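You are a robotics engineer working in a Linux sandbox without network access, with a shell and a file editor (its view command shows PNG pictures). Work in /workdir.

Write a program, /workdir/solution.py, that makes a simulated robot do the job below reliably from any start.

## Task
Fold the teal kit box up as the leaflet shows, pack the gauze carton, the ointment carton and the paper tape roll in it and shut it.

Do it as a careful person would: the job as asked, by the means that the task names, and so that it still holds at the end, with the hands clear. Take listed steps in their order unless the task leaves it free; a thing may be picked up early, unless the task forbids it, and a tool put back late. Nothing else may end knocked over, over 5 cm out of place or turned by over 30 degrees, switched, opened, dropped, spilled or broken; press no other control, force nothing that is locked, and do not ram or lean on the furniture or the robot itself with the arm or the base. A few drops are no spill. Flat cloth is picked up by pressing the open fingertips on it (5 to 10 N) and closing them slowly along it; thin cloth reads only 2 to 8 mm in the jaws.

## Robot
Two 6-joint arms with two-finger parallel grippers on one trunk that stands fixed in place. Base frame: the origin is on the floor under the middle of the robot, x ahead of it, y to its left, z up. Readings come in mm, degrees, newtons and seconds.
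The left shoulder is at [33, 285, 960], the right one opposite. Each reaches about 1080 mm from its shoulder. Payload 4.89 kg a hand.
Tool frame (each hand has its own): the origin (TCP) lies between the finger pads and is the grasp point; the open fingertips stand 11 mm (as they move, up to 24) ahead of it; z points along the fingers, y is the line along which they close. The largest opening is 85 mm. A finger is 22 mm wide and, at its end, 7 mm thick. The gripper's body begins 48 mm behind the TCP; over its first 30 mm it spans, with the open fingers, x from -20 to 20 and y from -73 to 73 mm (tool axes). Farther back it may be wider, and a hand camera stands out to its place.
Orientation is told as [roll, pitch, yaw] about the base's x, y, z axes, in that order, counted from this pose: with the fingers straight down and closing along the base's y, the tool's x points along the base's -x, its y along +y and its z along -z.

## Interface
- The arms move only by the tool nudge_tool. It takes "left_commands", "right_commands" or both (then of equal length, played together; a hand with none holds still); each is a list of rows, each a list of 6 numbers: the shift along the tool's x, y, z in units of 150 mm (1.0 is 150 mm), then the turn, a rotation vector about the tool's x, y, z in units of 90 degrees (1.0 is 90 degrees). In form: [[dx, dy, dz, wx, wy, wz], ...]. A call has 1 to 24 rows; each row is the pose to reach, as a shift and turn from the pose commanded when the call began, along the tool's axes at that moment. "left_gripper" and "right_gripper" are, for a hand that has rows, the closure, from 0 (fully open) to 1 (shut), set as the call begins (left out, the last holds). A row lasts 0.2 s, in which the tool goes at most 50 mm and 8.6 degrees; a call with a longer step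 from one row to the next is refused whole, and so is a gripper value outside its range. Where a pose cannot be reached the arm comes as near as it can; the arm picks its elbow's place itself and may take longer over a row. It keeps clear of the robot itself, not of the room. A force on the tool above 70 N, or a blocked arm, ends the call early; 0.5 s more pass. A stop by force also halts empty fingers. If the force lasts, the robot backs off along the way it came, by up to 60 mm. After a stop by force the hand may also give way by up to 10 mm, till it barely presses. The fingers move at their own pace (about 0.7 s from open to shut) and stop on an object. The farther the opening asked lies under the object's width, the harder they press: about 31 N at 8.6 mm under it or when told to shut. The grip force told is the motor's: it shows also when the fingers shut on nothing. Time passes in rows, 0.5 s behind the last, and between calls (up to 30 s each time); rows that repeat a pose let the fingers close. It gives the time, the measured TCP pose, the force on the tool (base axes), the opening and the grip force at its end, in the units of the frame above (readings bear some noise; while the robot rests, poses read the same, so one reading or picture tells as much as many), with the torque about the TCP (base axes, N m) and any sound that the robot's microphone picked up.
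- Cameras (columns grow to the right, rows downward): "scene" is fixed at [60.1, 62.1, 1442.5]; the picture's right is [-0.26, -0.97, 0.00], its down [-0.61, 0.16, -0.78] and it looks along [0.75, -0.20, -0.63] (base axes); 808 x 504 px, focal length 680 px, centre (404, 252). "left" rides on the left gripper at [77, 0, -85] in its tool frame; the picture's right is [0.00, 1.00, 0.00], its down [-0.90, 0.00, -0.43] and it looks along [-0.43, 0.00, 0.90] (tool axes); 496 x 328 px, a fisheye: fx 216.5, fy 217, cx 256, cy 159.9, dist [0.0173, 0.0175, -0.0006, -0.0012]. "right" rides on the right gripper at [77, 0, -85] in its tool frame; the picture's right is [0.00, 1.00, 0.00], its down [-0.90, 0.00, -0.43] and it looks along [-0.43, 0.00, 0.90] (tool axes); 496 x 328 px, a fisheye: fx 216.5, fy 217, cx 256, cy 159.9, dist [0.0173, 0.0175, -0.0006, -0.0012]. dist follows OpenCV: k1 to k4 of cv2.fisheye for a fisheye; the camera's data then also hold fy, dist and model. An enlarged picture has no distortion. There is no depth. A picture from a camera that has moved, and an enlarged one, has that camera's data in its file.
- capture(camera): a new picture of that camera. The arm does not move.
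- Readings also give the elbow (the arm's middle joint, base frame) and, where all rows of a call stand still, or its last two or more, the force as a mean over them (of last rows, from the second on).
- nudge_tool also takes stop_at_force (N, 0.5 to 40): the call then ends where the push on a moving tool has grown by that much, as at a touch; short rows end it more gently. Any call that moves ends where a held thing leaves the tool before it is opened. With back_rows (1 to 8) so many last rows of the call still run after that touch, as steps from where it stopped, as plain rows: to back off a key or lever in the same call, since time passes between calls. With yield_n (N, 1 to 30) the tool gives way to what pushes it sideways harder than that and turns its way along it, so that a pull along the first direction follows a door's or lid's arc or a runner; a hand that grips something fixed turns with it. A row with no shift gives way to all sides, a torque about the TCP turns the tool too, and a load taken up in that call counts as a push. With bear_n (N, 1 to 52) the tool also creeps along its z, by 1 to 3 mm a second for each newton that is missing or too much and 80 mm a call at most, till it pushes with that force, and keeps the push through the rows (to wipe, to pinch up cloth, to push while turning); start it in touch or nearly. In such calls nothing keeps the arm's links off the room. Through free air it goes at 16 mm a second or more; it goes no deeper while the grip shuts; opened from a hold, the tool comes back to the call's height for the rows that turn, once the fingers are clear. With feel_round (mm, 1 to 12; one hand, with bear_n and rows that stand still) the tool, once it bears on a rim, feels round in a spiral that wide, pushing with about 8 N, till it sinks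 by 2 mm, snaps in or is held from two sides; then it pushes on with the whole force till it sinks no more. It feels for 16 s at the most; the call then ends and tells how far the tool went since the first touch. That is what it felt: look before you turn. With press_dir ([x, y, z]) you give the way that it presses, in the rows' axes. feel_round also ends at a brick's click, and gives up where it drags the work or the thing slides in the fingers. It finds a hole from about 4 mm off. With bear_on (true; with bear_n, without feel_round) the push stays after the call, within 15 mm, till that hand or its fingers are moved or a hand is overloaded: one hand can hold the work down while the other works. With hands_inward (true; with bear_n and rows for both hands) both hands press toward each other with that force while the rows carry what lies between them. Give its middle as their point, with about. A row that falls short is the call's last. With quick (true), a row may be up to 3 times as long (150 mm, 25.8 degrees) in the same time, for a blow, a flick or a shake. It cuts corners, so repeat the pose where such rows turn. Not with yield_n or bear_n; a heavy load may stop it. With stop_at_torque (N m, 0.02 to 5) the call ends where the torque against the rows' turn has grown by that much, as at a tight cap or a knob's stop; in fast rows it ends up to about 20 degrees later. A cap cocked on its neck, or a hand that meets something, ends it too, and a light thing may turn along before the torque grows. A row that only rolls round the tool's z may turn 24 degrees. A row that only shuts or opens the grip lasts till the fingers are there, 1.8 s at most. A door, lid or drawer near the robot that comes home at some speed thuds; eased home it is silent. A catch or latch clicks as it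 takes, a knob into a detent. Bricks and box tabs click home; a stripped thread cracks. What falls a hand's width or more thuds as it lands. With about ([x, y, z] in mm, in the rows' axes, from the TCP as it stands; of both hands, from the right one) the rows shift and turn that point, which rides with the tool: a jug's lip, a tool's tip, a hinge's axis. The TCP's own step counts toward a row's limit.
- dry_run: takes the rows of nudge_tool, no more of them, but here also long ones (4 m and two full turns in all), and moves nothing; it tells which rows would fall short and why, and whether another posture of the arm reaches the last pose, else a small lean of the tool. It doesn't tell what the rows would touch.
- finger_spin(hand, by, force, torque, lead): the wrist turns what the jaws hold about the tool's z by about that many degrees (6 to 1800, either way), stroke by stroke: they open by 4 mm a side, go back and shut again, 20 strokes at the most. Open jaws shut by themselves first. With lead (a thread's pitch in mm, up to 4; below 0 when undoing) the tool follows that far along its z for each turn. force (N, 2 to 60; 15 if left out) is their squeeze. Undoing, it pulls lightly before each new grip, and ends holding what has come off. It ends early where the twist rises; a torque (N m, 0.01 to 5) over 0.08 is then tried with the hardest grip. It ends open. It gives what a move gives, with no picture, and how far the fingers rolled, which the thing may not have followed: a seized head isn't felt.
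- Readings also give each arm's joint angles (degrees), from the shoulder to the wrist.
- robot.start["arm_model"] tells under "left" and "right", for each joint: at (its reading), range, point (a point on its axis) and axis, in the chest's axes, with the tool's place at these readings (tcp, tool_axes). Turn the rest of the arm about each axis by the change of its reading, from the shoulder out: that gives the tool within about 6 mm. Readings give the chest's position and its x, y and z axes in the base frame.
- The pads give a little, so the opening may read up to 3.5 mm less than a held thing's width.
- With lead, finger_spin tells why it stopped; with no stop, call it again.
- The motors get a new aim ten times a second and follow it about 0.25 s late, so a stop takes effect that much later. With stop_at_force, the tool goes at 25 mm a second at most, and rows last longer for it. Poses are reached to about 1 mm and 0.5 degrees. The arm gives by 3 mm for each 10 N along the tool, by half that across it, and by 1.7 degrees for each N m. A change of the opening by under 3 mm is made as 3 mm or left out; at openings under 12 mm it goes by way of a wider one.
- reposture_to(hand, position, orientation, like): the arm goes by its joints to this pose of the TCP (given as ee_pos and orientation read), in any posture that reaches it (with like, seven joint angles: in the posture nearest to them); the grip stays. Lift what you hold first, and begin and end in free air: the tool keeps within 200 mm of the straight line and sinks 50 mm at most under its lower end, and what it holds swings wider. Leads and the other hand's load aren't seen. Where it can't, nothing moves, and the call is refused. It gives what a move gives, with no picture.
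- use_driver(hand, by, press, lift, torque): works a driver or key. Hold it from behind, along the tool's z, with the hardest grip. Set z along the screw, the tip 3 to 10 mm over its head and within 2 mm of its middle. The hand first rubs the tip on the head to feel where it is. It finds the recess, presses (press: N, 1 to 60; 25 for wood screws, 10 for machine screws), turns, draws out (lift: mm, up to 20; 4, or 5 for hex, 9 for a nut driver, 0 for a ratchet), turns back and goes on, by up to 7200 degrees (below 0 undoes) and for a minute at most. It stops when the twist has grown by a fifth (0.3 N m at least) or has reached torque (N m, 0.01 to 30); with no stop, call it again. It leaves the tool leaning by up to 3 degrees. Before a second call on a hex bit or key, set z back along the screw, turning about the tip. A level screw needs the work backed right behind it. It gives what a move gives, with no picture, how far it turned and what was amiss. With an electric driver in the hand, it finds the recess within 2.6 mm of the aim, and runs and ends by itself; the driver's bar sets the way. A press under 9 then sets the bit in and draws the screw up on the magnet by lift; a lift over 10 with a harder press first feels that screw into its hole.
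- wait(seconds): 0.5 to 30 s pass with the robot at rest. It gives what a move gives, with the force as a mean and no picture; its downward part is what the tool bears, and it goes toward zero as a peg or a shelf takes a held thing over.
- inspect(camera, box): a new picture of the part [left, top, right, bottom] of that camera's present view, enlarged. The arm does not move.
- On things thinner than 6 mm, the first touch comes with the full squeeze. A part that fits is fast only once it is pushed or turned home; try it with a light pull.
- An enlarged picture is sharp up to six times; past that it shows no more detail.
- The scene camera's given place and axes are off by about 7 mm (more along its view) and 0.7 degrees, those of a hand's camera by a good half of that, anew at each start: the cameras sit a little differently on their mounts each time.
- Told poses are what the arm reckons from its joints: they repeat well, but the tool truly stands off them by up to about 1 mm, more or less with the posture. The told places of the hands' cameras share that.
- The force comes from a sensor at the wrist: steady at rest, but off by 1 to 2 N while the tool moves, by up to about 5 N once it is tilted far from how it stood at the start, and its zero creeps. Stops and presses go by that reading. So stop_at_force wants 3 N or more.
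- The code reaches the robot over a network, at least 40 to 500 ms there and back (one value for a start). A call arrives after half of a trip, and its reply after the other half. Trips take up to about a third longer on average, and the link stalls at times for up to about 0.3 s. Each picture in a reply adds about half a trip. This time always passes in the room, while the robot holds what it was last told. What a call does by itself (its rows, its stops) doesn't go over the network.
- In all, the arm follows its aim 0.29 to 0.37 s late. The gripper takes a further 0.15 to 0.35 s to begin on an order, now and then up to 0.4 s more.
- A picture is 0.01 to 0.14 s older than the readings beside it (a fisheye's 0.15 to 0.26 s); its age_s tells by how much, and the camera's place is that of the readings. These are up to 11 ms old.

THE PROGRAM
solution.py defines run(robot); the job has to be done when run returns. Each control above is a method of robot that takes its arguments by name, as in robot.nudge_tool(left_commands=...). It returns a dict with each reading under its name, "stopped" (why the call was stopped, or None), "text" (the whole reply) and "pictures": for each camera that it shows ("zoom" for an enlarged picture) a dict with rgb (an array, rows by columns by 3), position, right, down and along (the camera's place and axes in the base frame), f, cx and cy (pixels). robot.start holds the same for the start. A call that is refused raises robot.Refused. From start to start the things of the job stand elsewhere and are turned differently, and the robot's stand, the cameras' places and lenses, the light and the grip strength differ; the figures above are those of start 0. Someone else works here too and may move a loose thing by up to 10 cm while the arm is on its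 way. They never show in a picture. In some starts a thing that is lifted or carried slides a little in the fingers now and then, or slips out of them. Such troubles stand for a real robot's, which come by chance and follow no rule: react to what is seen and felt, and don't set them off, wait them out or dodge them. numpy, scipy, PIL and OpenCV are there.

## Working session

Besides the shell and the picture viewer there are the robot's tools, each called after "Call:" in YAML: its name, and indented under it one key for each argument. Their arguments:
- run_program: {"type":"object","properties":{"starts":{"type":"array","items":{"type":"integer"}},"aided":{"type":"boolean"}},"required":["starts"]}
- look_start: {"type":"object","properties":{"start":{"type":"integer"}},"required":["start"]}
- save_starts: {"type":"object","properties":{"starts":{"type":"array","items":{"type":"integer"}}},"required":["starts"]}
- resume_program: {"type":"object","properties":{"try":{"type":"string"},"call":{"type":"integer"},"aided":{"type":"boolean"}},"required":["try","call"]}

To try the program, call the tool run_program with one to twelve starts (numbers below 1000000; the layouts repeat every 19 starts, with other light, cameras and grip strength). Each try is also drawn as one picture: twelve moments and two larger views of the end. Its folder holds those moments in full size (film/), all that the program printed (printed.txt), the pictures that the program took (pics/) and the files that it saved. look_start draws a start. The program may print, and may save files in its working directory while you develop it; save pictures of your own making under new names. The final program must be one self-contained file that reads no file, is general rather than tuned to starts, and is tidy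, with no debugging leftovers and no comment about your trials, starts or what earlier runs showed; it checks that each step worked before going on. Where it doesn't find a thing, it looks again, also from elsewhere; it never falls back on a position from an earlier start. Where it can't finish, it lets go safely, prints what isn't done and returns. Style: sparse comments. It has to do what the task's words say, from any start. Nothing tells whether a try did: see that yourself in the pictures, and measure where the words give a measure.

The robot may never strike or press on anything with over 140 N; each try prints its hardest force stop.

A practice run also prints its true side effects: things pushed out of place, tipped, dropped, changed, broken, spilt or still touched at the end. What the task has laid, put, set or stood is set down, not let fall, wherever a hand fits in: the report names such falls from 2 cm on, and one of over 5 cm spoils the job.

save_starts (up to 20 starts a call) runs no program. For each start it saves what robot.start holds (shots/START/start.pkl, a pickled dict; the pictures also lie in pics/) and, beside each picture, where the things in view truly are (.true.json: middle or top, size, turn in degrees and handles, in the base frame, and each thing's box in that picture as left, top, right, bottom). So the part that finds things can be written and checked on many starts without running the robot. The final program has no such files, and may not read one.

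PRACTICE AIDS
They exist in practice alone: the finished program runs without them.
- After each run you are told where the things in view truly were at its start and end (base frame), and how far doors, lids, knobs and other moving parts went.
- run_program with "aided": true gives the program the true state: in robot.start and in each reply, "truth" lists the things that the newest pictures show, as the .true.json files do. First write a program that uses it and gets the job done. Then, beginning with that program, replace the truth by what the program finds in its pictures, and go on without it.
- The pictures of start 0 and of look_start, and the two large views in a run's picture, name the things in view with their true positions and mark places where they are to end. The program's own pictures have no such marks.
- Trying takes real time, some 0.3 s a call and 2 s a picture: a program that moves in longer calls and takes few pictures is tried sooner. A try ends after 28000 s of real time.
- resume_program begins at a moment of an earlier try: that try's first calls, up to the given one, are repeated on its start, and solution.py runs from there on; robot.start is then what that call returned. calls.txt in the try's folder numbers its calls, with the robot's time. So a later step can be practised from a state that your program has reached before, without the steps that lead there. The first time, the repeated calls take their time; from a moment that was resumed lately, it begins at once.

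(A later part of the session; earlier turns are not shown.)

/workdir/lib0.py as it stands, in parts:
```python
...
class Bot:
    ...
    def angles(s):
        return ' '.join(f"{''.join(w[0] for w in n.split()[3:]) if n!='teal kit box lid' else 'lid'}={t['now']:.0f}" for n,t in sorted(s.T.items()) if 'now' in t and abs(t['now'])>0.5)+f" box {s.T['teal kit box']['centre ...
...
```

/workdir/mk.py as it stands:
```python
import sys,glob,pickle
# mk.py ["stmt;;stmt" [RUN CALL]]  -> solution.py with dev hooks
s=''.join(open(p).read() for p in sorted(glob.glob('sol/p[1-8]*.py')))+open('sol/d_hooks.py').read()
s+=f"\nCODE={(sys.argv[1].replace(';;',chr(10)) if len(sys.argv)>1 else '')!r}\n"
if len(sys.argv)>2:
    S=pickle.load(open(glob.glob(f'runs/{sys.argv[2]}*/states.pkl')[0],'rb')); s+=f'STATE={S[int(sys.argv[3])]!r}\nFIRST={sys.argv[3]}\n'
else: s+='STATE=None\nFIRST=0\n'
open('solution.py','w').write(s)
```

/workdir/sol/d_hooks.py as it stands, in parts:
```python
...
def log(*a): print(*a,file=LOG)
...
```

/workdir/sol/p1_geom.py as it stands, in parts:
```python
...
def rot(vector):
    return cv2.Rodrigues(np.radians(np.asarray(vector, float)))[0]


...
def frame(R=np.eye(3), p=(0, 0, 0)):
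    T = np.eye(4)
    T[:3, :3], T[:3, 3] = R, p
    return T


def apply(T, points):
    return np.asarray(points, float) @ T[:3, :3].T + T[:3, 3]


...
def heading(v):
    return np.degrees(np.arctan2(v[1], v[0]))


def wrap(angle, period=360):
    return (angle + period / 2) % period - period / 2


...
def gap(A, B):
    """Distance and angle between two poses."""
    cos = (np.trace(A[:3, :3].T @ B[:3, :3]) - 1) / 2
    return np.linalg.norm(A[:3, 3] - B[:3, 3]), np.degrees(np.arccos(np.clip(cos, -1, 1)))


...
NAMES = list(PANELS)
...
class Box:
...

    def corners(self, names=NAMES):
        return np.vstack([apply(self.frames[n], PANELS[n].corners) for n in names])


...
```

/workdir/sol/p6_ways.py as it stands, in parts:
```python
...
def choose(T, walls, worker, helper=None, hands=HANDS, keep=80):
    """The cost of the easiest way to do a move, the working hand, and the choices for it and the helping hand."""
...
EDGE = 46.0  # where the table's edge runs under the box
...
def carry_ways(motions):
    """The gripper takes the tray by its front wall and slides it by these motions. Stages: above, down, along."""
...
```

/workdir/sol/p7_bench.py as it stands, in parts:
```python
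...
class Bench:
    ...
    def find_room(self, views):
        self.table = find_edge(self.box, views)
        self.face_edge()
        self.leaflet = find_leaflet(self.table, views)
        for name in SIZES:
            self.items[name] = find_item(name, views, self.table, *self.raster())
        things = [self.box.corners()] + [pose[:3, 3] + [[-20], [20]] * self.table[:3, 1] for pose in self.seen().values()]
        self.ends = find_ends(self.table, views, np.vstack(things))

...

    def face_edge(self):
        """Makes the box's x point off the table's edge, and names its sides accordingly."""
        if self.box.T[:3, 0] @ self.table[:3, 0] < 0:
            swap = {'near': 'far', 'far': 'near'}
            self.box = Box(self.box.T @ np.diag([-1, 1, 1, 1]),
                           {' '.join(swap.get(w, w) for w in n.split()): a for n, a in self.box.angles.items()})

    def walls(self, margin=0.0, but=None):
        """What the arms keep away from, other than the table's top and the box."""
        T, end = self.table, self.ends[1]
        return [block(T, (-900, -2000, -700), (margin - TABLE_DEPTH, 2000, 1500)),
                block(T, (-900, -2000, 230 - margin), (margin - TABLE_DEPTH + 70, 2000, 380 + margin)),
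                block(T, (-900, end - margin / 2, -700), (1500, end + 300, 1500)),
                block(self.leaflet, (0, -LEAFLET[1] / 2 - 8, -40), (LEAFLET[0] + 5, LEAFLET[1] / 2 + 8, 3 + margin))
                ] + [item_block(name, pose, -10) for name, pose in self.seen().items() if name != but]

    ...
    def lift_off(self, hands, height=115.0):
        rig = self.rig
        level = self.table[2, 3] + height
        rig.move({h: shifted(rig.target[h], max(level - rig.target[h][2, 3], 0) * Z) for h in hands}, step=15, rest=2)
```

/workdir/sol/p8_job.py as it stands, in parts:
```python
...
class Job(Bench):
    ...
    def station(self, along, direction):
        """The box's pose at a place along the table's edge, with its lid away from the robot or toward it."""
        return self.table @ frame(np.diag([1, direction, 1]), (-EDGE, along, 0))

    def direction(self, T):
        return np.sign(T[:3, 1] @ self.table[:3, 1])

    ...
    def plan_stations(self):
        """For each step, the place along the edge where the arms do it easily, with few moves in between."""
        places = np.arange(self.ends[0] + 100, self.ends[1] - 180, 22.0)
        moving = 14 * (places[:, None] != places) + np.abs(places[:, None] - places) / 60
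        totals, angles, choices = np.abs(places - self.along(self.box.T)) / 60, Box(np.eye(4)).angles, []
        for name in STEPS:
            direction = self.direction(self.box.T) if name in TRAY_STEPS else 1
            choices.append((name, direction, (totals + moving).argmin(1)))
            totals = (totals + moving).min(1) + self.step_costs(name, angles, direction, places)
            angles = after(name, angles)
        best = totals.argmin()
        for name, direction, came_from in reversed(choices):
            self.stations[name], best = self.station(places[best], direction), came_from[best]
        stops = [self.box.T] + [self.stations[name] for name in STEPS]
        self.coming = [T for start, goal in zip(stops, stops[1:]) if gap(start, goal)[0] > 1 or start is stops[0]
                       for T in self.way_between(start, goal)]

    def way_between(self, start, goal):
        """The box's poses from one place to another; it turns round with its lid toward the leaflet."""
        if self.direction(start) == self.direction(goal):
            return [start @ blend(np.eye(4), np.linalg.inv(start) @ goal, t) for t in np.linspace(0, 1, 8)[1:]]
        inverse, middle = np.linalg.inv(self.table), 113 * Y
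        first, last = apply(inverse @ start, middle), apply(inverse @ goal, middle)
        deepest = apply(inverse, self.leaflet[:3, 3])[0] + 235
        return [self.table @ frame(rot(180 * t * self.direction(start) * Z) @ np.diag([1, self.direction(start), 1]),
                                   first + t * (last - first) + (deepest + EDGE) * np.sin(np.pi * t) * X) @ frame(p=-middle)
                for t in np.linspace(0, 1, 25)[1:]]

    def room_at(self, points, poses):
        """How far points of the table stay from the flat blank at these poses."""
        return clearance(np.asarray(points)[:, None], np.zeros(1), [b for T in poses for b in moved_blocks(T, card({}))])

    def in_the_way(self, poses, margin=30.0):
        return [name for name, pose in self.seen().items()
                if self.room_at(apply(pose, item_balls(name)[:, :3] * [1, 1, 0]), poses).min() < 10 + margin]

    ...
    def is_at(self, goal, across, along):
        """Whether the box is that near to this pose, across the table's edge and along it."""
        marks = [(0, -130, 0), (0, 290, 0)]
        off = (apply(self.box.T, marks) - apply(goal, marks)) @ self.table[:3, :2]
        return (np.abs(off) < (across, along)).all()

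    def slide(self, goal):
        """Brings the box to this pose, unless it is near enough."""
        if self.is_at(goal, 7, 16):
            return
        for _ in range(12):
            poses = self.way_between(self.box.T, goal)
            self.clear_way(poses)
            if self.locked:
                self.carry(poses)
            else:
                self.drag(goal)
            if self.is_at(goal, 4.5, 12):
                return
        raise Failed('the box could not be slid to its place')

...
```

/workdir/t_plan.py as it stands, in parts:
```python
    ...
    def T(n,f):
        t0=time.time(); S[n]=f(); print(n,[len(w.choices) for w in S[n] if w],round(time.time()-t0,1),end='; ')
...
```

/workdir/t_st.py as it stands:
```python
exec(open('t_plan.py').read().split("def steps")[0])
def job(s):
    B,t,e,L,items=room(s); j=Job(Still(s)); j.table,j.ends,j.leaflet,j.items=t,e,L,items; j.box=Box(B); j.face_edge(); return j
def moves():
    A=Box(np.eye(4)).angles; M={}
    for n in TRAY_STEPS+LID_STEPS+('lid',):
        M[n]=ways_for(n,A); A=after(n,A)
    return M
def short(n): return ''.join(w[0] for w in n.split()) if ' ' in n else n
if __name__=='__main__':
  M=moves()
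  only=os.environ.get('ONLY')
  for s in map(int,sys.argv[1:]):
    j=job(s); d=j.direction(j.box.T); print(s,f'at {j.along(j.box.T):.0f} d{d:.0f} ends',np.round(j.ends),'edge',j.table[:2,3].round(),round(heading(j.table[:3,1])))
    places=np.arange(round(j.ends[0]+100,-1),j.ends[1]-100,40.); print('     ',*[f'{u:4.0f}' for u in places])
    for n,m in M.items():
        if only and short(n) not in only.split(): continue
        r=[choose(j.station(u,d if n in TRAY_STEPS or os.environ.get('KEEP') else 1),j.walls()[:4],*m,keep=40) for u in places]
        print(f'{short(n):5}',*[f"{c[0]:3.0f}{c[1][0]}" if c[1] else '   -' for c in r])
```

```bash
cd /workdir && cat > ed.py <<'E'
def edit(p,*pairs):
    s=open(p).read()
    for a,b in pairs:
        assert s.count(a)==1,(p,a,s.count(a))
        s=s.replace(a,b)
    open(p,'w').write(s)
def between(p,a,b):
    s=open(p).read(); i=s.index(a); return s[i:s.index(b,i)] if b else s[i:]
P1,P2,P3,P4,P5,P6,P7,P8=sorted(__import__('glob').glob('sol/p[1-8]*.py')); D='sol/d_hooks.py'
E
python - <<'E'
from ed import *
edit(P7,("for h in hands}, step=15, rest=2)\n","for h in hands}, step=15, rest=2)\n        rig.trail = []\n"),
(between(P7,"    def face_edge(","    def walls("),""),
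("        self.face_edge()\n","        if self.box.T[:3, 0] @ self.table[:3, 0] < 0:\n            self.box = self.box.mirrored()\n"))
edit(P1,("    def corners(self, names=NAMES):",'''    def mirrored(self):
        """The same box with its x reversed, so that near and far change names."""
        swap = {'near': 'far', 'far': 'near'}
        return Box(self.T @ np.diag([-1, 1, 1, 1]),
                   {' '.join(swap.get(word, word) for word in name.split()): a for name, a in self.angles.items()})

    def corners(self, names=NAMES):'''))
edit(P8,(between(P8,"        if self.direction(start) == self.direction(goal):","    def room_at("),'''        inverse, middle = np.linalg.inv(self.table), 113 * Y
        first, last = inverse @ start, inverse @ goal
        turn = wrap(heading(first[:3, 1]) - heading(last[:3, 1]) - 60) + 60
        inward = apply(inverse, self.leaflet[:3, 3])[0] + 235 + EDGE
        poses = []
        for t in np.linspace(0, 1, 8 + int(abs(turn) / 10))[1:]:
            bulge = np.sin(np.radians((1 - t) * turn)) - (1 - t) * np.sin(np.radians(turn))
            place = (1 - t) * apply(first, middle) + t * apply(last, middle) + inward * bulge * X
            poses.append(self.table @ frame(rot((1 - t) * turn * Z) @ last[:3, :3], place) @ frame(p=-middle))
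        return poses

'''),
('''        if self.is_at(goal, 7, 16):
''','''        if np.linalg.det(goal @ self.box.T) < 0:
            self.box = self.box.mirrored()
        if self.is_at(goal, 7, 16):
'''),
("if gap(start, goal)[0] > 1 or start is stops[0]\n","if not np.allclose(start, goal)\n"))
s=open('t_st.py').read().replace("j.box=Box(B); j.face_edge();","j.box=Box(B); j.box=j.box.mirrored() if B[:3,0]@t[:3,0]<0 else j.box;"); open('t_st.py','w').write(s)
E
tail -5 sol/p7_bench.py; cat > /tmp/t.py <<'E'
exec(open('t_st.py').read().rsplit("if __name__",1)[0])
for s in (1,3,18):
    j=job(s); u={1:64,3:-143,18:-114}[s]; j.box=Box(j.station(u,-1)).mirrored(); P=j.way_between(j.box.T,j.station(u,1))
    print([np.round([*apply(np.linalg.inv(j.table),T[:3,3])[:2],heading((np.linalg.inv(j.table)@T)[:3,0])]).tolist() for T in P[::4]],j.in_the_way(P,15))
    print(choose(j.box.T,j.walls(),carry_ways([np.linalg.inv(j.box.T)@T for T in P])))
E
python /tmp/t.py; python mk.py
```

```text
    def lift_off(self, hands, height=115.0):
        rig = self.rig
        level = self.table[2, 3] + height
        rig.move({h: shifted(rig.target[h], max(level - rig.target[h][2, 3], 0) * Z) for h in hands}, step=15, rest=2)
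        rig.trail = []
[[-41.0, 72.0, 173.0], [-21.0, 88.0, 144.0], [-8.0, 80.0, 115.0], [-4.0, 61.0, 86.0], [-11.0, 44.0, 58.0], [-26.0, 42.0, 29.0], [-46.0, 64.0, -0.0]] ['gauze carton']
(np.float64(0.0), 'right', (0, 0), None)
[[-40.0, -135.0, 173.0], [-17.0, -119.0, 144.0], [-2.0, -127.0, 115.0], [3.0, -146.0, 86.0], [-5.0, -163.0, 58.0], [-22.0, -165.0, 29.0], [-46.0, -143.0, 0.0]] []
(np.float64(0.0), 'left', (0, 0), None)
[[-40.0, -106.0, 173.0], [-20.0, -90.0, 144.0], [-6.0, -98.0, 115.0], [-2.0, -117.0, 86.0], [-9.0, -134.0, 58.0], [-25.0, -136.0, 29.0], [-46.0, -114.0, 0.0]] ['paper tape roll']
(np.float64(0.0), 'left', (0, 0), None)
```

Call:
run_program:
  starts: [1,2,4,7,9,12]
  aided: true

```text
start 1: the program ran to its end; ended at 1259 s after 447 calls; force stops 0; side effects: none; picture: runs/036_start1/film.png
truly, at the start (base frame, mm): teal kit box middle [726.0, -142.0, 741.0], turned 52.0 degrees; gauze carton middle [911.0, -460.0, 751.0], turned 143.0 degrees; teal kit box inside top [725.0, -141.0, 743.0], turned 52.0 degrees; ointment carton middle [1048.0, -430.0, 750.0], turned -166.0 degrees; paper tape roll middle [417.0, 70.0, 749.0], turned 71.0 degrees; teal kit box lid flap middle [507.0, 32.0, 741.0], turned to 0.0 degrees (shut 90.0, open 0.0); teal kit box right lid wing middle [639.0, 61.0, 741.0], turned to 0.0 degrees (shut 90.0, open 0.0); teal kit box lid middle [576.0, -23.0, 741.0], turned to 0.0 degrees (shut 90.0, open 0.0); teal kit box back wall middle [649.0, -81.0, 741.0], turned to -0.0 degrees (shut 90.0, open 0.0); teal kit box left lid wing middle [509.0, -104.0, 741.0], turned to 0.0 degrees (shut 90.0, open 0.0); teal kit box right back ear middle [721.0, 9.0, 741.0], turned to 0.0 degrees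 (shut 90.0, open 0.0); teal kit box left front ear middle [733.0, -294.0, 741.0], turned to -0.0 degrees (shut 90.0, open 0.0); teal kit box left back ear middle [578.0, -172.0, 741.0], turned to 0.0 degrees (shut 90.0, open 0.0); teal kit box left side middle [655.0, -232.0, 741.0], turned to 0.0 degrees (shut 90.0, open 0.0); teal kit box right side middle [798.0, -51.0, 741.0], turned to 0.0 degrees (shut 90.0, open 0.0); leaflet middle [952.0, 31.0, 873.0], turned -45.0 degrees
truly, at the end (base frame, mm): teal kit box middle [561.0, -145.0, 742.0], turned 45.0 degrees; gauze carton middle [911.0, -460.0, 751.0], turned 143.0 degrees; teal kit box inside top [559.0, -144.0, 743.0], turned 45.0 degrees; ointment carton middle [1048.0, -430.0, 750.0], turned -166.0 degrees; paper tape roll middle [551.0, 250.0, 749.0], turned -63.0 degrees; teal kit box inner wall middle [629.0, -213.0, 799.0], turned to 31.6 degrees (shut 90.0, open 0.0); teal kit box left front ear middle [568.0, -241.0, 766.0], turned to 87.1 degrees (shut 90.0, open 0.0)
truly, parts that move: teal kit box lid flap turns from 90 (shut) to 0 (open) degrees: 0 at the start, 0 to 0 on the way, 0 at the end; teal kit box right lid wing turns from 90 (shut) to 0 (open) degrees: 0 at the start, 0 to 0.1 on the way, 0.1 at the end; teal kit box lid turns from 90 (shut) to 0 (open) degrees: 0 at the start, 0 to 2.8 on the way, 0 at the end; teal kit box back wall turns from 90 (shut) to 0 (open) degrees: -0 at the start, -0.9 to 3 on the way, -0 at the end; teal kit box left lid wing turns from 90 (shut) to 0 (open) degrees: 0 at the start, 0 to 0 on the way, 0 at the end; teal kit box right back ear turns from 90 (shut) to 0 (open) degrees: 0 at the start, -23.3 to 158.2 on the way, 93.9 at the end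; teal kit box left front ear turns from 90 (shut) to 0 (open) degrees: -0 at the start, -35.2 to 160.2 on the way, 87.1 at the end; teal kit box left back ear turns from 90 (shut) to 0 (open) degrees: 0 at the start, -35.1 to 160.7 on the way, 95.3 at the end
Stopped: the box was not found again. Not done: folding the inner panel, folding the back panel, folding the far wing panel, folding the near wing panel, folding the flap panel, packing the gauze carton, packing the ointment carton, packing the paper tape roll, shutting the box.

start 2: the program ran to its end; ended at 16 s after 4 calls; force stops 0; side effects: none; picture: runs/036_start2/film.png
truly, at the start (base frame, mm): teal kit box middle [619.0, 316.0, 741.0], turned -83.0 degrees; gauze carton middle [994.0, 304.0, 751.0], turned 133.0 degrees; teal kit box inside top [621.0, 316.0, 743.0], turned -83.0 degrees; ointment carton middle [920.0, 549.0, 750.0], turned -51.0 degrees; paper tape roll middle [391.0, 340.0, 749.0], turned 145.0 degrees; teal kit box left front ear middle [505.0, 418.0, 741.0], turned to -0.0 degrees (shut 90.0, open 0.0); teal kit box right front ear middle [534.0, 189.0, 741.0], turned to -0.0 degrees (shut 90.0, open 0.0); teal kit box right side middle [633.0, 201.0, 741.0], turned to 0.0 degrees (shut 90.0, open 0.0); leaflet middle [640.0, 646.0, 873.0], turned 1.0 degrees; teal kit box inner wall middle [468.0, 297.0, 741.0], turned to 0.0 degrees (shut 90.0, open 0.0); teal kit box wall top middle [494.0, 300.0, 741.0], turned to -0.0 degrees (shut 90.0, open 0.0); teal kit box left side middle [604.0, 431.0, 741.0], turned to 0.0 degrees (shut 90.0, open 0.0); teal kit box front wall middle [521.0, 303.0, 741.0], turned to -0.0 degrees (shut 90.0, open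 0.0); teal kit box right back ear middle [730.0, 214.0, 741.0], turned to 0.0 degrees (shut 90.0, open 0.0)
truly, at the end (base frame, mm): teal kit box middle [619.0, 316.0, 741.0], turned -83.0 degrees; gauze carton middle [994.0, 304.0, 751.0], turned 133.0 degrees; teal kit box inside top [621.0, 316.0, 743.0], turned -83.0 degrees; ointment carton middle [920.0, 549.0, 750.0], turned -51.0 degrees; paper tape roll middle [391.0, 340.0, 749.0], turned 145.0 degrees; teal kit box left front ear middle [505.0, 418.0, 741.0], turned to -0.0 degrees (shut 90.0, open 0.0); leaflet middle [640.0, 646.0, 873.0], turned 1.0 degrees; teal kit box front wall middle [521.0, 303.0, 741.0], turned to -0.0 degrees (shut 90.0, open 0.0); teal kit box left side middle [604.0, 431.0, 741.0], turned to 0.0 degrees (shut 90.0, open 0.0)
truly, parts that move: teal kit box left front ear turns from 90 (shut) to 0 (open) degrees: -0 at the start, -0 to -0 on the way, -0 at the end; teal kit box right front ear turns from 90 (shut) to 0 (open) degrees: -0 at the start, -0 to -0 on the way, -0 at the end; teal kit box right side turns from 90 (shut) to 0 (open) degrees: 0 at the start, 0 to 0 on the way, 0 at the end; teal kit box inner wall turns from 90 (shut) to 0 (open) degrees: 0 at the start, 0 to 0 on the way, 0 at the end; teal kit box wall top turns from 90 (shut) to 0 (open) degrees: -0 at the start, -0 to -0 on the way, -0 at the end; teal kit box left side turns from 90 (shut) to 0 (open) degrees: 0 at the start, 0 to 0 on the way, 0 at the end; teal kit box front wall turns from 90 (shut) to 0 (open) degrees: -0 at the start, -0 to -0 on the way, -0 at the end; teal kit box right back ear turns from 90 (shut) to 0 (open) degrees: 0 at the start, 0 to 0 on the way, 0 at the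 end
Stopped: no free way for the left hand. Not done: finding the things, folding the far side panel, folding the near side panel, folding the far front ear panel, folding the near front ear panel, folding the far back ear panel, folding the near back ear panel, folding the front panel, folding the inner panel, folding the back panel, folding the far wing panel, folding the near wing panel, folding the flap panel, packing the gauze carton, packing the ointment carton, packing the paper tape roll, shutting the box.

start 4: the program ran to its end; ended at 1546 s after 678 calls; force stops 0; side effects: none; picture: runs/036_start4/film.png
truly, at the start (base frame, mm): teal kit box middle [702.0, -166.0, 741.0], turned -154.0 degrees; gauze carton middle [1035.0, -276.0, 751.0], turned -159.0 degrees; teal kit box inside top [703.0, -167.0, 743.0], turned -154.0 degrees; ointment carton middle [946.0, -488.0, 750.0], turned -118.0 degrees; paper tape roll middle [535.0, 17.0, 749.0], turned -116.0 degrees; teal kit box inner wall middle [635.0, -28.0, 741.0], turned to -0.0 degrees (shut 90.0, open 0.0); teal kit box right back ear middle [641.0, -304.0, 741.0], turned to 0.0 degrees (shut 90.0, open 0.0); teal kit box wall top middle [647.0, -53.0, 741.0], turned to -0.0 degrees (shut 90.0, open 0.0); teal kit box right side middle [598.0, -216.0, 741.0], turned to 0.0 degrees (shut 90.0, open 0.0); teal kit box front wall middle [659.0, -77.0, 741.0], turned to -0.0 degrees (shut 90.0, open 0.0); teal kit box right lid wing middle [693.0, -386.0, 741.0], turned to 0.0 degrees (shut 90.0, open 0.0); teal kit box right front ear middle [554.0, -127.0, 741.0], turned to -0.0 degrees (shut 90.0, open 0.0); teal kit box left front ear middle [762.0, -25.0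, 741.0], turned to -0.0 degrees (shut 90.0, open 0.0); teal kit box back wall middle [745.0, -254.0, 741.0], turned to -0.0 degrees (shut 90.0, open 0.0)
truly, at the end (base frame, mm): teal kit box middle [663.0, -249.0, 742.0], turned -135.0 degrees; gauze carton middle [1035.0, -276.0, 751.0], turned -159.0 degrees; teal kit box inside top [664.0, -250.0, 743.0], turned -135.0 degrees; ointment carton middle [946.0, -488.0, 750.0], turned -118.0 degrees; paper tape roll middle [636.0, 164.0, 749.0], turned 114.0 degrees; teal kit box right side middle [598.0, -314.0, 766.0], turned to 88.2 degrees (shut 90.0, open 0.0); teal kit box right back ear middle [665.0, -343.0, 766.0], turned to 96.2 degrees (shut 90.0, open 0.0); teal kit box right front ear middle [570.0, -246.0, 766.0], turned to 95.1 degrees (shut 90.0, open 0.0); teal kit box inner wall middle [596.0, -182.0, 799.0], turned to 30.9 degrees (shut 90.0, open 0.0)
truly, parts that move: teal kit box inner wall turns from 90 (shut) to 0 (open) degrees: -0 at the start, -0 to 61.7 on the way, 30.9 at the end; teal kit box right back ear turns from 90 (shut) to 0 (open) degrees: 0 at the start, -33.3 to 162.3 on the way, 96.2 at the end; teal kit box wall top turns from 90 (shut) to 0 (open) degrees: -0 at the start, -0 to 98.7 on the way, 55.4 at the end; teal kit box right side turns from 90 (shut) to 0 (open) degrees: 0 at the start, 0 to 147.9 on the way, 88.2 at the end; teal kit box front wall turns from 90 (shut) to 0 (open) degrees: -0 at the start, -0 to 91.1 on the way, 41 at the end; teal kit box right lid wing turns from 90 (shut) to 0 (open) degrees: 0 at the start, 0 to 0 on the way, -0 at the end; teal kit box right front ear turns from 90 (shut) to 0 (open) degrees: -0 at the start, -33.4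 to 159.5 on the way, 95.1 at the end; teal kit box left front ear turns from 90 (shut) to 0 (open) degrees: -0 at the start, -54.5 to 151.8 on the way, 90.4 at the end
Stopped: the box was not found again. Not done: folding the inner panel, folding the back panel, folding the far wing panel, folding the near wing panel, folding the flap panel, packing the gauze carton, packing the ointment carton, packing the paper tape roll, shutting the box.

start 7: the program ran to its end; ended at 42 s after 15 calls; force stops 0; side effects: none; picture: runs/036_start7/film.png
truly, at the start (base frame, mm): teal kit box middle [678.0, -135.0, 741.0], turned -134.0 degrees; gauze carton middle [1075.0, -367.0, 751.0], turned -148.0 degrees; teal kit box inside top [679.0, -137.0, 743.0], turned -134.0 degrees; ointment carton middle [970.0, -340.0, 750.0], turned 92.0 degrees; paper tape roll middle [483.0, 8.0, 749.0], turned -152.0 degrees; teal kit box left front ear middle [687.0, 17.0, 741.0], turned to -0.0 degrees (shut 90.0, open 0.0); teal kit box inner wall middle [569.0, -29.0, 741.0], turned to 0.0 degrees (shut 90.0, open 0.0); teal kit box wall top middle [588.0, -48.0, 741.0], turned to -0.0 degrees (shut 90.0, open 0.0); teal kit box front wall middle [608.0, -67.0, 741.0], turned to -0.0 degrees (shut 90.0, open 0.0); teal kit box left side middle [759.0, -52.0, 741.0], turned to 0.0 degrees (shut 90.0, open 0.0); teal kit box right lid wing middle [745.0, -346.0, 741.0], turned to 0.0 degrees (shut 90.0, open 0.0); teal kit box right back ear middle [668.0, -286.0, 741.0], turned to 0.0 degrees (shut 90.0, open 0.0); teal kit box right front ear middle [526.0, -149.0, 741.0], turned to -0.0 degrees (shut 90.0, open 0.0); leaflet middle [919.0, -18.0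, 873.0], turned -48.0 degrees; teal kit box right side middle [598.0, -219.0, 741.0], turned to 0.0 degrees (shut 90.0, open 0.0); teal kit box lid middle [816.0, -268.0, 741.0], turned to 0.0 degrees (shut 90.0, open 0.0)
truly, at the end (base frame, mm): teal kit box middle [678.0, -135.0, 741.0], turned -134.0 degrees; gauze carton middle [1075.0, -367.0, 751.0], turned -148.0 degrees; teal kit box inside top [679.0, -137.0, 743.0], turned -134.0 degrees; ointment carton middle [970.0, -340.0, 750.0], turned 92.0 degrees; paper tape roll middle [483.0, 8.0, 749.0], turned -152.0 degrees
truly, parts that move: teal kit box left front ear turns from 90 (shut) to 0 (open) degrees: -0 at the start, -0 to -0 on the way, -0 at the end; teal kit box inner wall turns from 90 (shut) to 0 (open) degrees: 0 at the start, 0 to 0 on the way, 0 at the end; teal kit box wall top turns from 90 (shut) to 0 (open) degrees: -0 at the start, -0 to -0 on the way, -0 at the end; teal kit box front wall turns from 90 (shut) to 0 (open) degrees: -0 at the start, -0 to -0 on the way, -0 at the end; teal kit box left side turns from 90 (shut) to 0 (open) degrees: 0 at the start, 0 to 0 on the way, 0 at the end; teal kit box right lid wing turns from 90 (shut) to 0 (open) degrees: 0 at the start, 0 to 0 on the way, 0 at the end; teal kit box right back ear turns from 90 (shut) to 0 (open) degrees: 0 at the start, 0 to 0 on the way, 0 at the end; teal kit box right front ear turns from 90 (shut) to 0 (open) degrees: -0 at the start, -0 to -0 on the way, -0 at the end
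Stopped: no free way for the left hand. Not done: finding the things, folding the far side panel, folding the near side panel, folding the far front ear panel, folding the near front ear panel, folding the far back ear panel, folding the near back ear panel, folding the front panel, folding the inner panel, folding the back panel, folding the far wing panel, folding the near wing panel, folding the flap panel, packing the gauze carton, packing the ointment carton, packing the paper tape roll, shutting the box.

start 9: the program ran to its end; ended at 38 s after 13 calls; force stops 0; side effects: none; picture: runs/036_start9/film.png
truly, at the start (base frame, mm): teal kit box middle [627.0, -231.0, 741.0], turned -130.0 degrees; gauze carton middle [1020.0, -331.0, 751.0], turned -65.0 degrees; teal kit box inside top [628.0, -232.0, 743.0], turned -130.0 degrees; ointment carton middle [965.0, -560.0, 750.0], turned 39.0 degrees; paper tape roll middle [572.0, 0.0, 749.0], turned 17.0 degrees; teal kit box right back ear middle [628.0, -383.0, 741.0], turned to 0.0 degrees (shut 90.0, open 0.0); teal kit box right side middle [553.0, -320.0, 741.0], turned to 0.0 degrees (shut 90.0, open 0.0); teal kit box right lid wing middle [708.0, -437.0, 741.0], turned to 0.0 degrees (shut 90.0, open 0.0); teal kit box right front ear middle [476.0, -256.0, 741.0], turned to -0.0 degrees (shut 90.0, open 0.0); teal kit box left front ear middle [625.0, -79.0, 741.0], turned to -0.0 degrees (shut 90.0, open 0.0); teal kit box back wall middle [702.0, -295.0, 741.0], turned to -0.0 degrees (shut 90.0, open 0.0); teal kit box inner wall middle [510.0, -133.0, 741.0], turned to 0.0 degrees (shut 90.0, open 0.0); teal kit box wall top middle [531.0, -151.0, 741.0], turned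 to -0.0 degrees (shut 90.0, open 0.0); teal kit box lid middle [774.0, -354.0, 741.0], turned to -0.0 degrees (shut 90.0, open 0.0); teal kit box front wall middle [552.0, -168.0, 741.0], turned to -0.0 degrees (shut 90.0, open 0.0); leaflet middle [869.0, -36.0, 873.0], turned -45.0 degrees
truly, at the end (base frame, mm): teal kit box middle [627.0, -231.0, 741.0], turned -130.0 degrees; gauze carton middle [1020.0, -331.0, 751.0], turned -65.0 degrees; teal kit box inside top [628.0, -232.0, 743.0], turned -130.0 degrees; ointment carton middle [965.0, -560.0, 750.0], turned 39.0 degrees; paper tape roll middle [572.0, 0.0, 749.0], turned 17.0 degrees; teal kit box front wall middle [552.0, -168.0, 741.0], turned to -0.0 degrees (shut 90.0, open 0.0); teal kit box wall top middle [531.0, -151.0, 741.0], turned to -0.0 degrees (shut 90.0, open 0.0); teal kit box left front ear middle [625.0, -79.0, 741.0], turned to -0.0 degrees (shut 90.0, open 0.0); teal kit box left side middle [702.0, -143.0, 741.0], turned to 0.0 degrees (shut 90.0, open 0.0); teal kit box inner wall middle [510.0, -133.0, 741.0], turned to 0.0 degrees (shut 90.0, open 0.0); teal kit box right front ear middle [476.0, -256.0, 741.0], turned to -0.0 degrees (shut 90.0, open 0.0); teal kit box back wall middle [702.0, -295.0, 741.0], turned to -0.0 degrees (shut 90.0, open 0.0); teal kit box right side middle [553.0, -320.0, 741.0], turned to 0.0 degrees (shut 90.0, open 0.0); teal kit box left back ear middle [776.0, -206.0, 741.0], turned to 0.0 degrees (shut 90.0, open 0.0); leaflet middle [869.0, -36.0, 873.0], turned -45.0 degrees; teal kit box right back ear middle [628.0, -383.0, 741.0], turned to 0.0 degrees (shut 90.0, open 0.0)
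truly, parts that move: teal kit box right back ear turns from 90 (shut) to 0 (open) degrees: 0 at the start, 0 to 0 on the way, 0 at the end; teal kit box right side turns from 90 (shut) to 0 (open) degrees: 0 at the start, 0 to 0 on the way, 0 at the end; teal kit box right lid wing turns from 90 (shut) to 0 (open) degrees: 0 at the start, 0 to 0 on the way, 0 at the end; teal kit box right front ear turns from 90 (shut) to 0 (open) degrees: -0 at the start, -0 to -0 on the way, -0 at the end; teal kit box left front ear turns from 90 (shut) to 0 (open) degrees: -0 at the start, -0 to -0 on the way, -0 at the end; teal kit box back wall turns from 90 (shut) to 0 (open) degrees: -0 at the start, -0 to -0 on the way, -0 at the end; teal kit box inner wall turns from 90 (shut) to 0 (open) degrees: 0 at the start, 0 to 0 on the way, 0 at the end; teal kit box wall top turns from 90 (shut) to 0 (open) degrees: -0 at the start, -0 to -0 on the way, -0 at the end
Stopped: no free way for the left hand. Not done: finding the things, folding the far side panel, folding the near side panel, folding the far front ear panel, folding the near front ear panel, folding the far back ear panel, folding the near back ear panel, folding the front panel, folding the inner panel, folding the back panel, folding the far wing panel, folding the near wing panel, folding the flap panel, packing the gauze carton, packing the ointment carton, packing the paper tape roll, shutting the box.
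The hands could not go to rest: no free way for the left hand.

start 12: the program ran to its end; ended at 908 s after 407 calls; force stops 0; side effects: none; picture: runs/036_start12/film.png
truly, at the start (base frame, mm): teal kit box middle [641.0, 253.0, 741.0], turned -114.0 degrees; gauze carton middle [1068.0, 381.0, 751.0], turned -3.0 degrees; teal kit box inside top [643.0, 252.0, 743.0], turned -114.0 degrees; ointment carton middle [1007.0, 240.0, 750.0], turned -10.0 degrees; paper tape roll middle [393.0, 419.0, 749.0], turned -30.0 degrees; leaflet middle [690.0, 539.0, 873.0], turned 0.0 degrees; teal kit box left front ear middle [597.0, 399.0, 741.0], turned to -0.0 degrees (shut 90.0, open 0.0); teal kit box inner wall middle [502.0, 315.0, 741.0], turned to -0.0 degrees (shut 90.0, open 0.0); teal kit box wall top middle [526.0, 304.0, 741.0], turned to -0.0 degrees (shut 90.0, open 0.0); teal kit box front wall middle [551.0, 292.0, 741.0], turned to -0.0 degrees (shut 90.0, open 0.0); teal kit box left side middle [688.0, 358.0, 741.0], turned to 0.0 degrees (shut 90.0, open 0.0); teal kit box right side middle [594.0, 147.0, 741.0], turned to 0.0 degrees (shut 90.0, open 0.0); teal kit box right back ear middle [683.0, 107.0, 741.0], turned to 0.0 degrees (shut 90.0, open 0.0); teal kit box right front ear middle [503.0, 188.0, 741.0], turned to -0.0 degrees (shut 90.0, open 0.0); teal kit box right lid wing middle [776.0, 77.0, 741.0], turned to 0.0 degrees (shut 90.0, open 0.0); teal kit box left back ear middle [777.0, 318.0, 741.0], turned to 0.0 degrees (shut 90.0, open 0.0)
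truly, at the end (base frame, mm): teal kit box middle [554.0, 141.0, 741.0], turned -91.0 degrees; gauze carton middle [1068.0, 381.0, 751.0], turned -3.0 degrees; teal kit box inside top [556.0, 141.0, 743.0], turned -91.0 degrees; ointment carton middle [1007.0, 240.0, 750.0], turned -10.0 degrees; paper tape roll middle [393.0, 419.0, 749.0], turned -30.0 degrees; leaflet middle [694.0, 554.0, 873.0], turned 0.0 degrees; teal kit box left side middle [556.0, 233.0, 766.0], turned to 89.3 degrees (shut 90.0, open 0.0)
truly, parts that move: teal kit box left front ear turns from 90 (shut) to 0 (open) degrees: -0 at the start, -30.9 to 150.9 on the way, 89.6 at the end; teal kit box inner wall turns from 90 (shut) to 0 (open) degrees: -0 at the start, -0 to 109.4 on the way, 94.8 at the end; teal kit box wall top turns from 90 (shut) to 0 (open) degrees: -0 at the start, -0 to 97.8 on the way, 84.3 at the end; teal kit box front wall turns from 90 (shut) to 0 (open) degrees: -0 at the start, -0 to 92.1 on the way, 89.4 at the end; teal kit box left side turns from 90 (shut) to 0 (open) degrees: 0 at the start, 0 to 147.4 on the way, 89.3 at the end; teal kit box right side turns from 90 (shut) to 0 (open) degrees: 0 at the start, 0 to 148.2 on the way, 89.4 at the end; teal kit box right back ear turns from 90 (shut) to 0 (open) degrees: 0 at the start, -34.8 to 160.2 on the way, 95.6 at the end; teal kit box right front ear turns from 90 (shut) to 0 (open) degrees: -0 at the start, -34.8 to 163 on the way, 89.6 at the end
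Stopped: stopped in row 11 (left hand): the arm was blocked (forearm on something outside). Not done: folding the far wing panel, folding the near wing panel, folding the flap panel, packing the gauze carton, packing the ointment carton, packing the paper tape roll, shutting the box.
```

```bash
cd /workdir
grep -v "plan \|see " runs/036_start1/log.txt | cut -c1-200; echo; grep -A14 roll_over runs/036_start1/log.txt | head -24 | cut -c1-160; grep "=" runs/036_start1/log.txt | head -14 | cut -c1-160
```

```text
#32 plan_stations
room: edge [ 576.9 -229.1  739.6] -45.1 ends [-428.  548.] leaflet [-355.   90.    0.] box [-168.   44.    0.] {'g': [-75.0, 399.0], 'o': [-195.0, 469.0], 'p': [-99.0, -325.0]}
 32 gauze box 134,-342,90 err [1.1 1.1] -1 z751
 32 ointm box 23,-425,23 err [-1.7  6.6] 15 z750
 32 paper box 26,375,52 err [0.5 1. ] 19 z749
stations fs:-42 ns:-42 ffe:-42 nfe:-42 fbe:-42 nbe:-42 front:-42 inner:-42 back:-42 fw:-42 nw:-42 flap:-42 lid:-42 d -1.0
 35 paper box 26,374,52 err [ 0.5 -0. ] 19 z749
#35 shift_item paper tape roll
 40 paper box 26,373,52 err [ 1.5 -0. ] 19 z749
 55 paper box -198,381,7 err [0.5 0.3] 18 z749
#55 drag
#68 drag
#81 fold far side 154
#101 fold near side 159
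#125 fold far front ear 154
#146 fold near front ear 161
#168 fold far back ear 160
#189 fold near back ear 161
#209 fold front 90
#228 roll_over
  STOP 250 stopped in row 17 (right hand): the held thing left the tool; the comm
#291 roll_over
 329 see1 -44,-76,0.5 err [0.1 0.6] 0.4 0.81/1026 sd0.2 front=130(40) top=67(51) inner=97(32)
 TROUBLE 329 Failed the box has moved in persist roll_over approach
#332 drag
#346 roll_over
 366 see1 -48,-42,0.6 err [0.6 0.3] 0.5 0.90/980 sd0.3 front=103(41) top=99(51) inner=97(32)
 402 see1 -49,-37,0.6 err [ 24.5 -23.4] 0.5 0.42/1106 sd0.6 front=89(40) top=67(53) inner=121(32) nbe=127(95) ffe=83(92) fbe=70(94)
 416 see2 -48,-36,0.5 err [ 24.5 -24.1] 0.5 0.47/1157 sd0.6 front=89(40) top=68(53) inner=121(32) nbe=119(95) ffe=83(92) fbe=53(94)
 TROUBLE 416 Failed the box was not found again in persist roll_over approach locate
 433 see1 -49,-36,0.6 err [ 24.9 -24. ] 0.5 0.47/1151 sd0.6 front=90(40) top=68(53) inner=121(32) nbe=119(95) ffe=83(92) fbe=78(94)
 447 see2 -49,-36,0.6 err [ 24.9 -23.8] 0.5 0.47/1153 sd0.6 front=90(40) top=68(53) inner=121(32) nbe=119(95) ffe=83(92) fbe=53(94)
#447 let_go
# 447 end {'front': 40, 'top': 53, 'inner': 32, 'back': 0, 'lid': 0, 'flap': 0, 'ns': 80, 'nfe': 92, 'nbe': 94, 'nw': 0, 'fs': 89, 'ffe': 87, 'fbe': 95, 'fw': 0}

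#228 roll_over
   plan r[0,0] l[0,42,3,240,0,30]
 237 see -47,-38,0.5 err [ 0.3 -0.4] 0.5 0.97/493 sd0.2
  STOP 250 stopped in row 17 (right hand): the held thing left the tool; the comm
   plan l[0,-70,51,0,0,0]
 256 see -45,-37,0.3 err [0.8 0.9] 0.2 0.85/551 sd0.3 front=85(52) top=83(57) inner=97(35)
   plan l[-45,-70,51,0,0,0]
 266 see -45,-39,0.2 err [0.2 1. ] 0.2 0.79/579 sd0.2 front=81(50) top=83(57) inner=97(35)
   plan l[20,-70,51,0,0,0]
 275 see -45,-40,0.4 err [0.1 1. ] 0.3 0.82/527 sd0.2 front=80(50) top=83(57) inner=97(35)
   plan l[0,-70,51,0,0,0]
 285 see -44,-42,0.3 err [0.3 0.1] 0.3 0.83/591 sd0.2 front=79(49) top=83(57) inner=97(35)
#291 roll_over
   plan r[0,0] l[0,42,3,300,0,30]
 298 see -44,-44,0.3 err [ 0.7 -0.3] 0.3 0.77/492 sd0.2 front=80(49) top=83(57) inner=97(35)
   plan l[0,-70,51,0,0,0]
 316 see -44,-47,0.4 err [ 20.8 -20.3] 0.4 0.37/555 sd0.7 front=89(40) top=83(51) inner=97(32)
 329 see1 -44,-76,0.5 err [0.1 0.6] 0.4 0.81/1026 sd0.2 front=130(40) top=67(51) inner=97(32)
 TROUBLE 329 Failed the box has moved in persist roll_over approach
 332 see -43,-76,0.3 err [-0.1 -0.2] 0.2 0.77/711 sd0.2 front=130(40) top=67(51) inner=97(32)
#332 drag
   plan r[0,0,3,0,0,0] l[0,232,3,0,0,0]
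 339 see -43,-76,0.4 err [0. 0.] 0.4 0.83/472 sd0.3 front=130(40) top=67(51) inner=97(32)
 346 see -48,-42,0.5 err [0.1 0.2] 0.5 0.81/497 sd0.3 front=130(41) top=67(51) inner=97(32)
 101 see -46,-40,0.4 err [0.2 0.1] 0.3 0.94/582 sd0.6 fs=86(86) ffe=-11(-10) fbe=-10(-10)
 125 see -46,-39,0.3 err [-0.4  0.3] 0.3 0.94/581 sd0.9 ns=87(88) nfe=-16(-17) nbe=-16(-17)
 146 see -47,-39,0.4 err [0.4 0.3] 0.3 0.88/437 sd0.6 ffe=92(91)
 168 see -47,-39,0.7 err [ 0.8 -0.1] -0.3 0.93/569 sd0.6 nfe=97(96)
 189 see -47,-39,0.7 err [ 0.1 -0.1] -0.4 0.93/554 sd0.7 fbe=95(94)
 209 see -48,-39,0.8 err [ 0.4 -0.2] -0.3 0.95/507 sd0.6 nbe=97(96)
 228 see -47,-39,0.5 err [ 0.3 -0.3] 0.4 0.91/576 sd0.4 front=45(45)
 256 see -45,-37,0.3 err [0.8 0.9] 0.2 0.85/551 sd0.3 front=85(52) top=83(57) inner=97(35)
 266 see -45,-39,0.2 err [0.2 1. ] 0.2 0.79/579 sd0.2 front=81(50) top=83(57) inner=97(35)
 275 see -45,-40,0.4 err [0.1 1. ] 0.3 0.82/527 sd0.2 front=80(50) top=83(57) inner=97(35)
 285 see -44,-42,0.3 err [0.3 0.1] 0.3 0.83/591 sd0.2 front=79(49) top=83(57) inner=97(35)
 298 see -44,-44,0.3 err [ 0.7 -0.3] 0.3 0.77/492 sd0.2 front=80(49) top=83(57) inner=97(35)
 316 see -44,-47,0.4 err [ 20.8 -20.3] 0.4 0.37/555 sd0.7 front=89(40) top=83(51) inner=97(32)
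 329 see1 -44,-76,0.5 err [0.1 0.6] 0.4 0.81/1026 sd0.2 front=130(40) top=67(51) inner=97(32)
```

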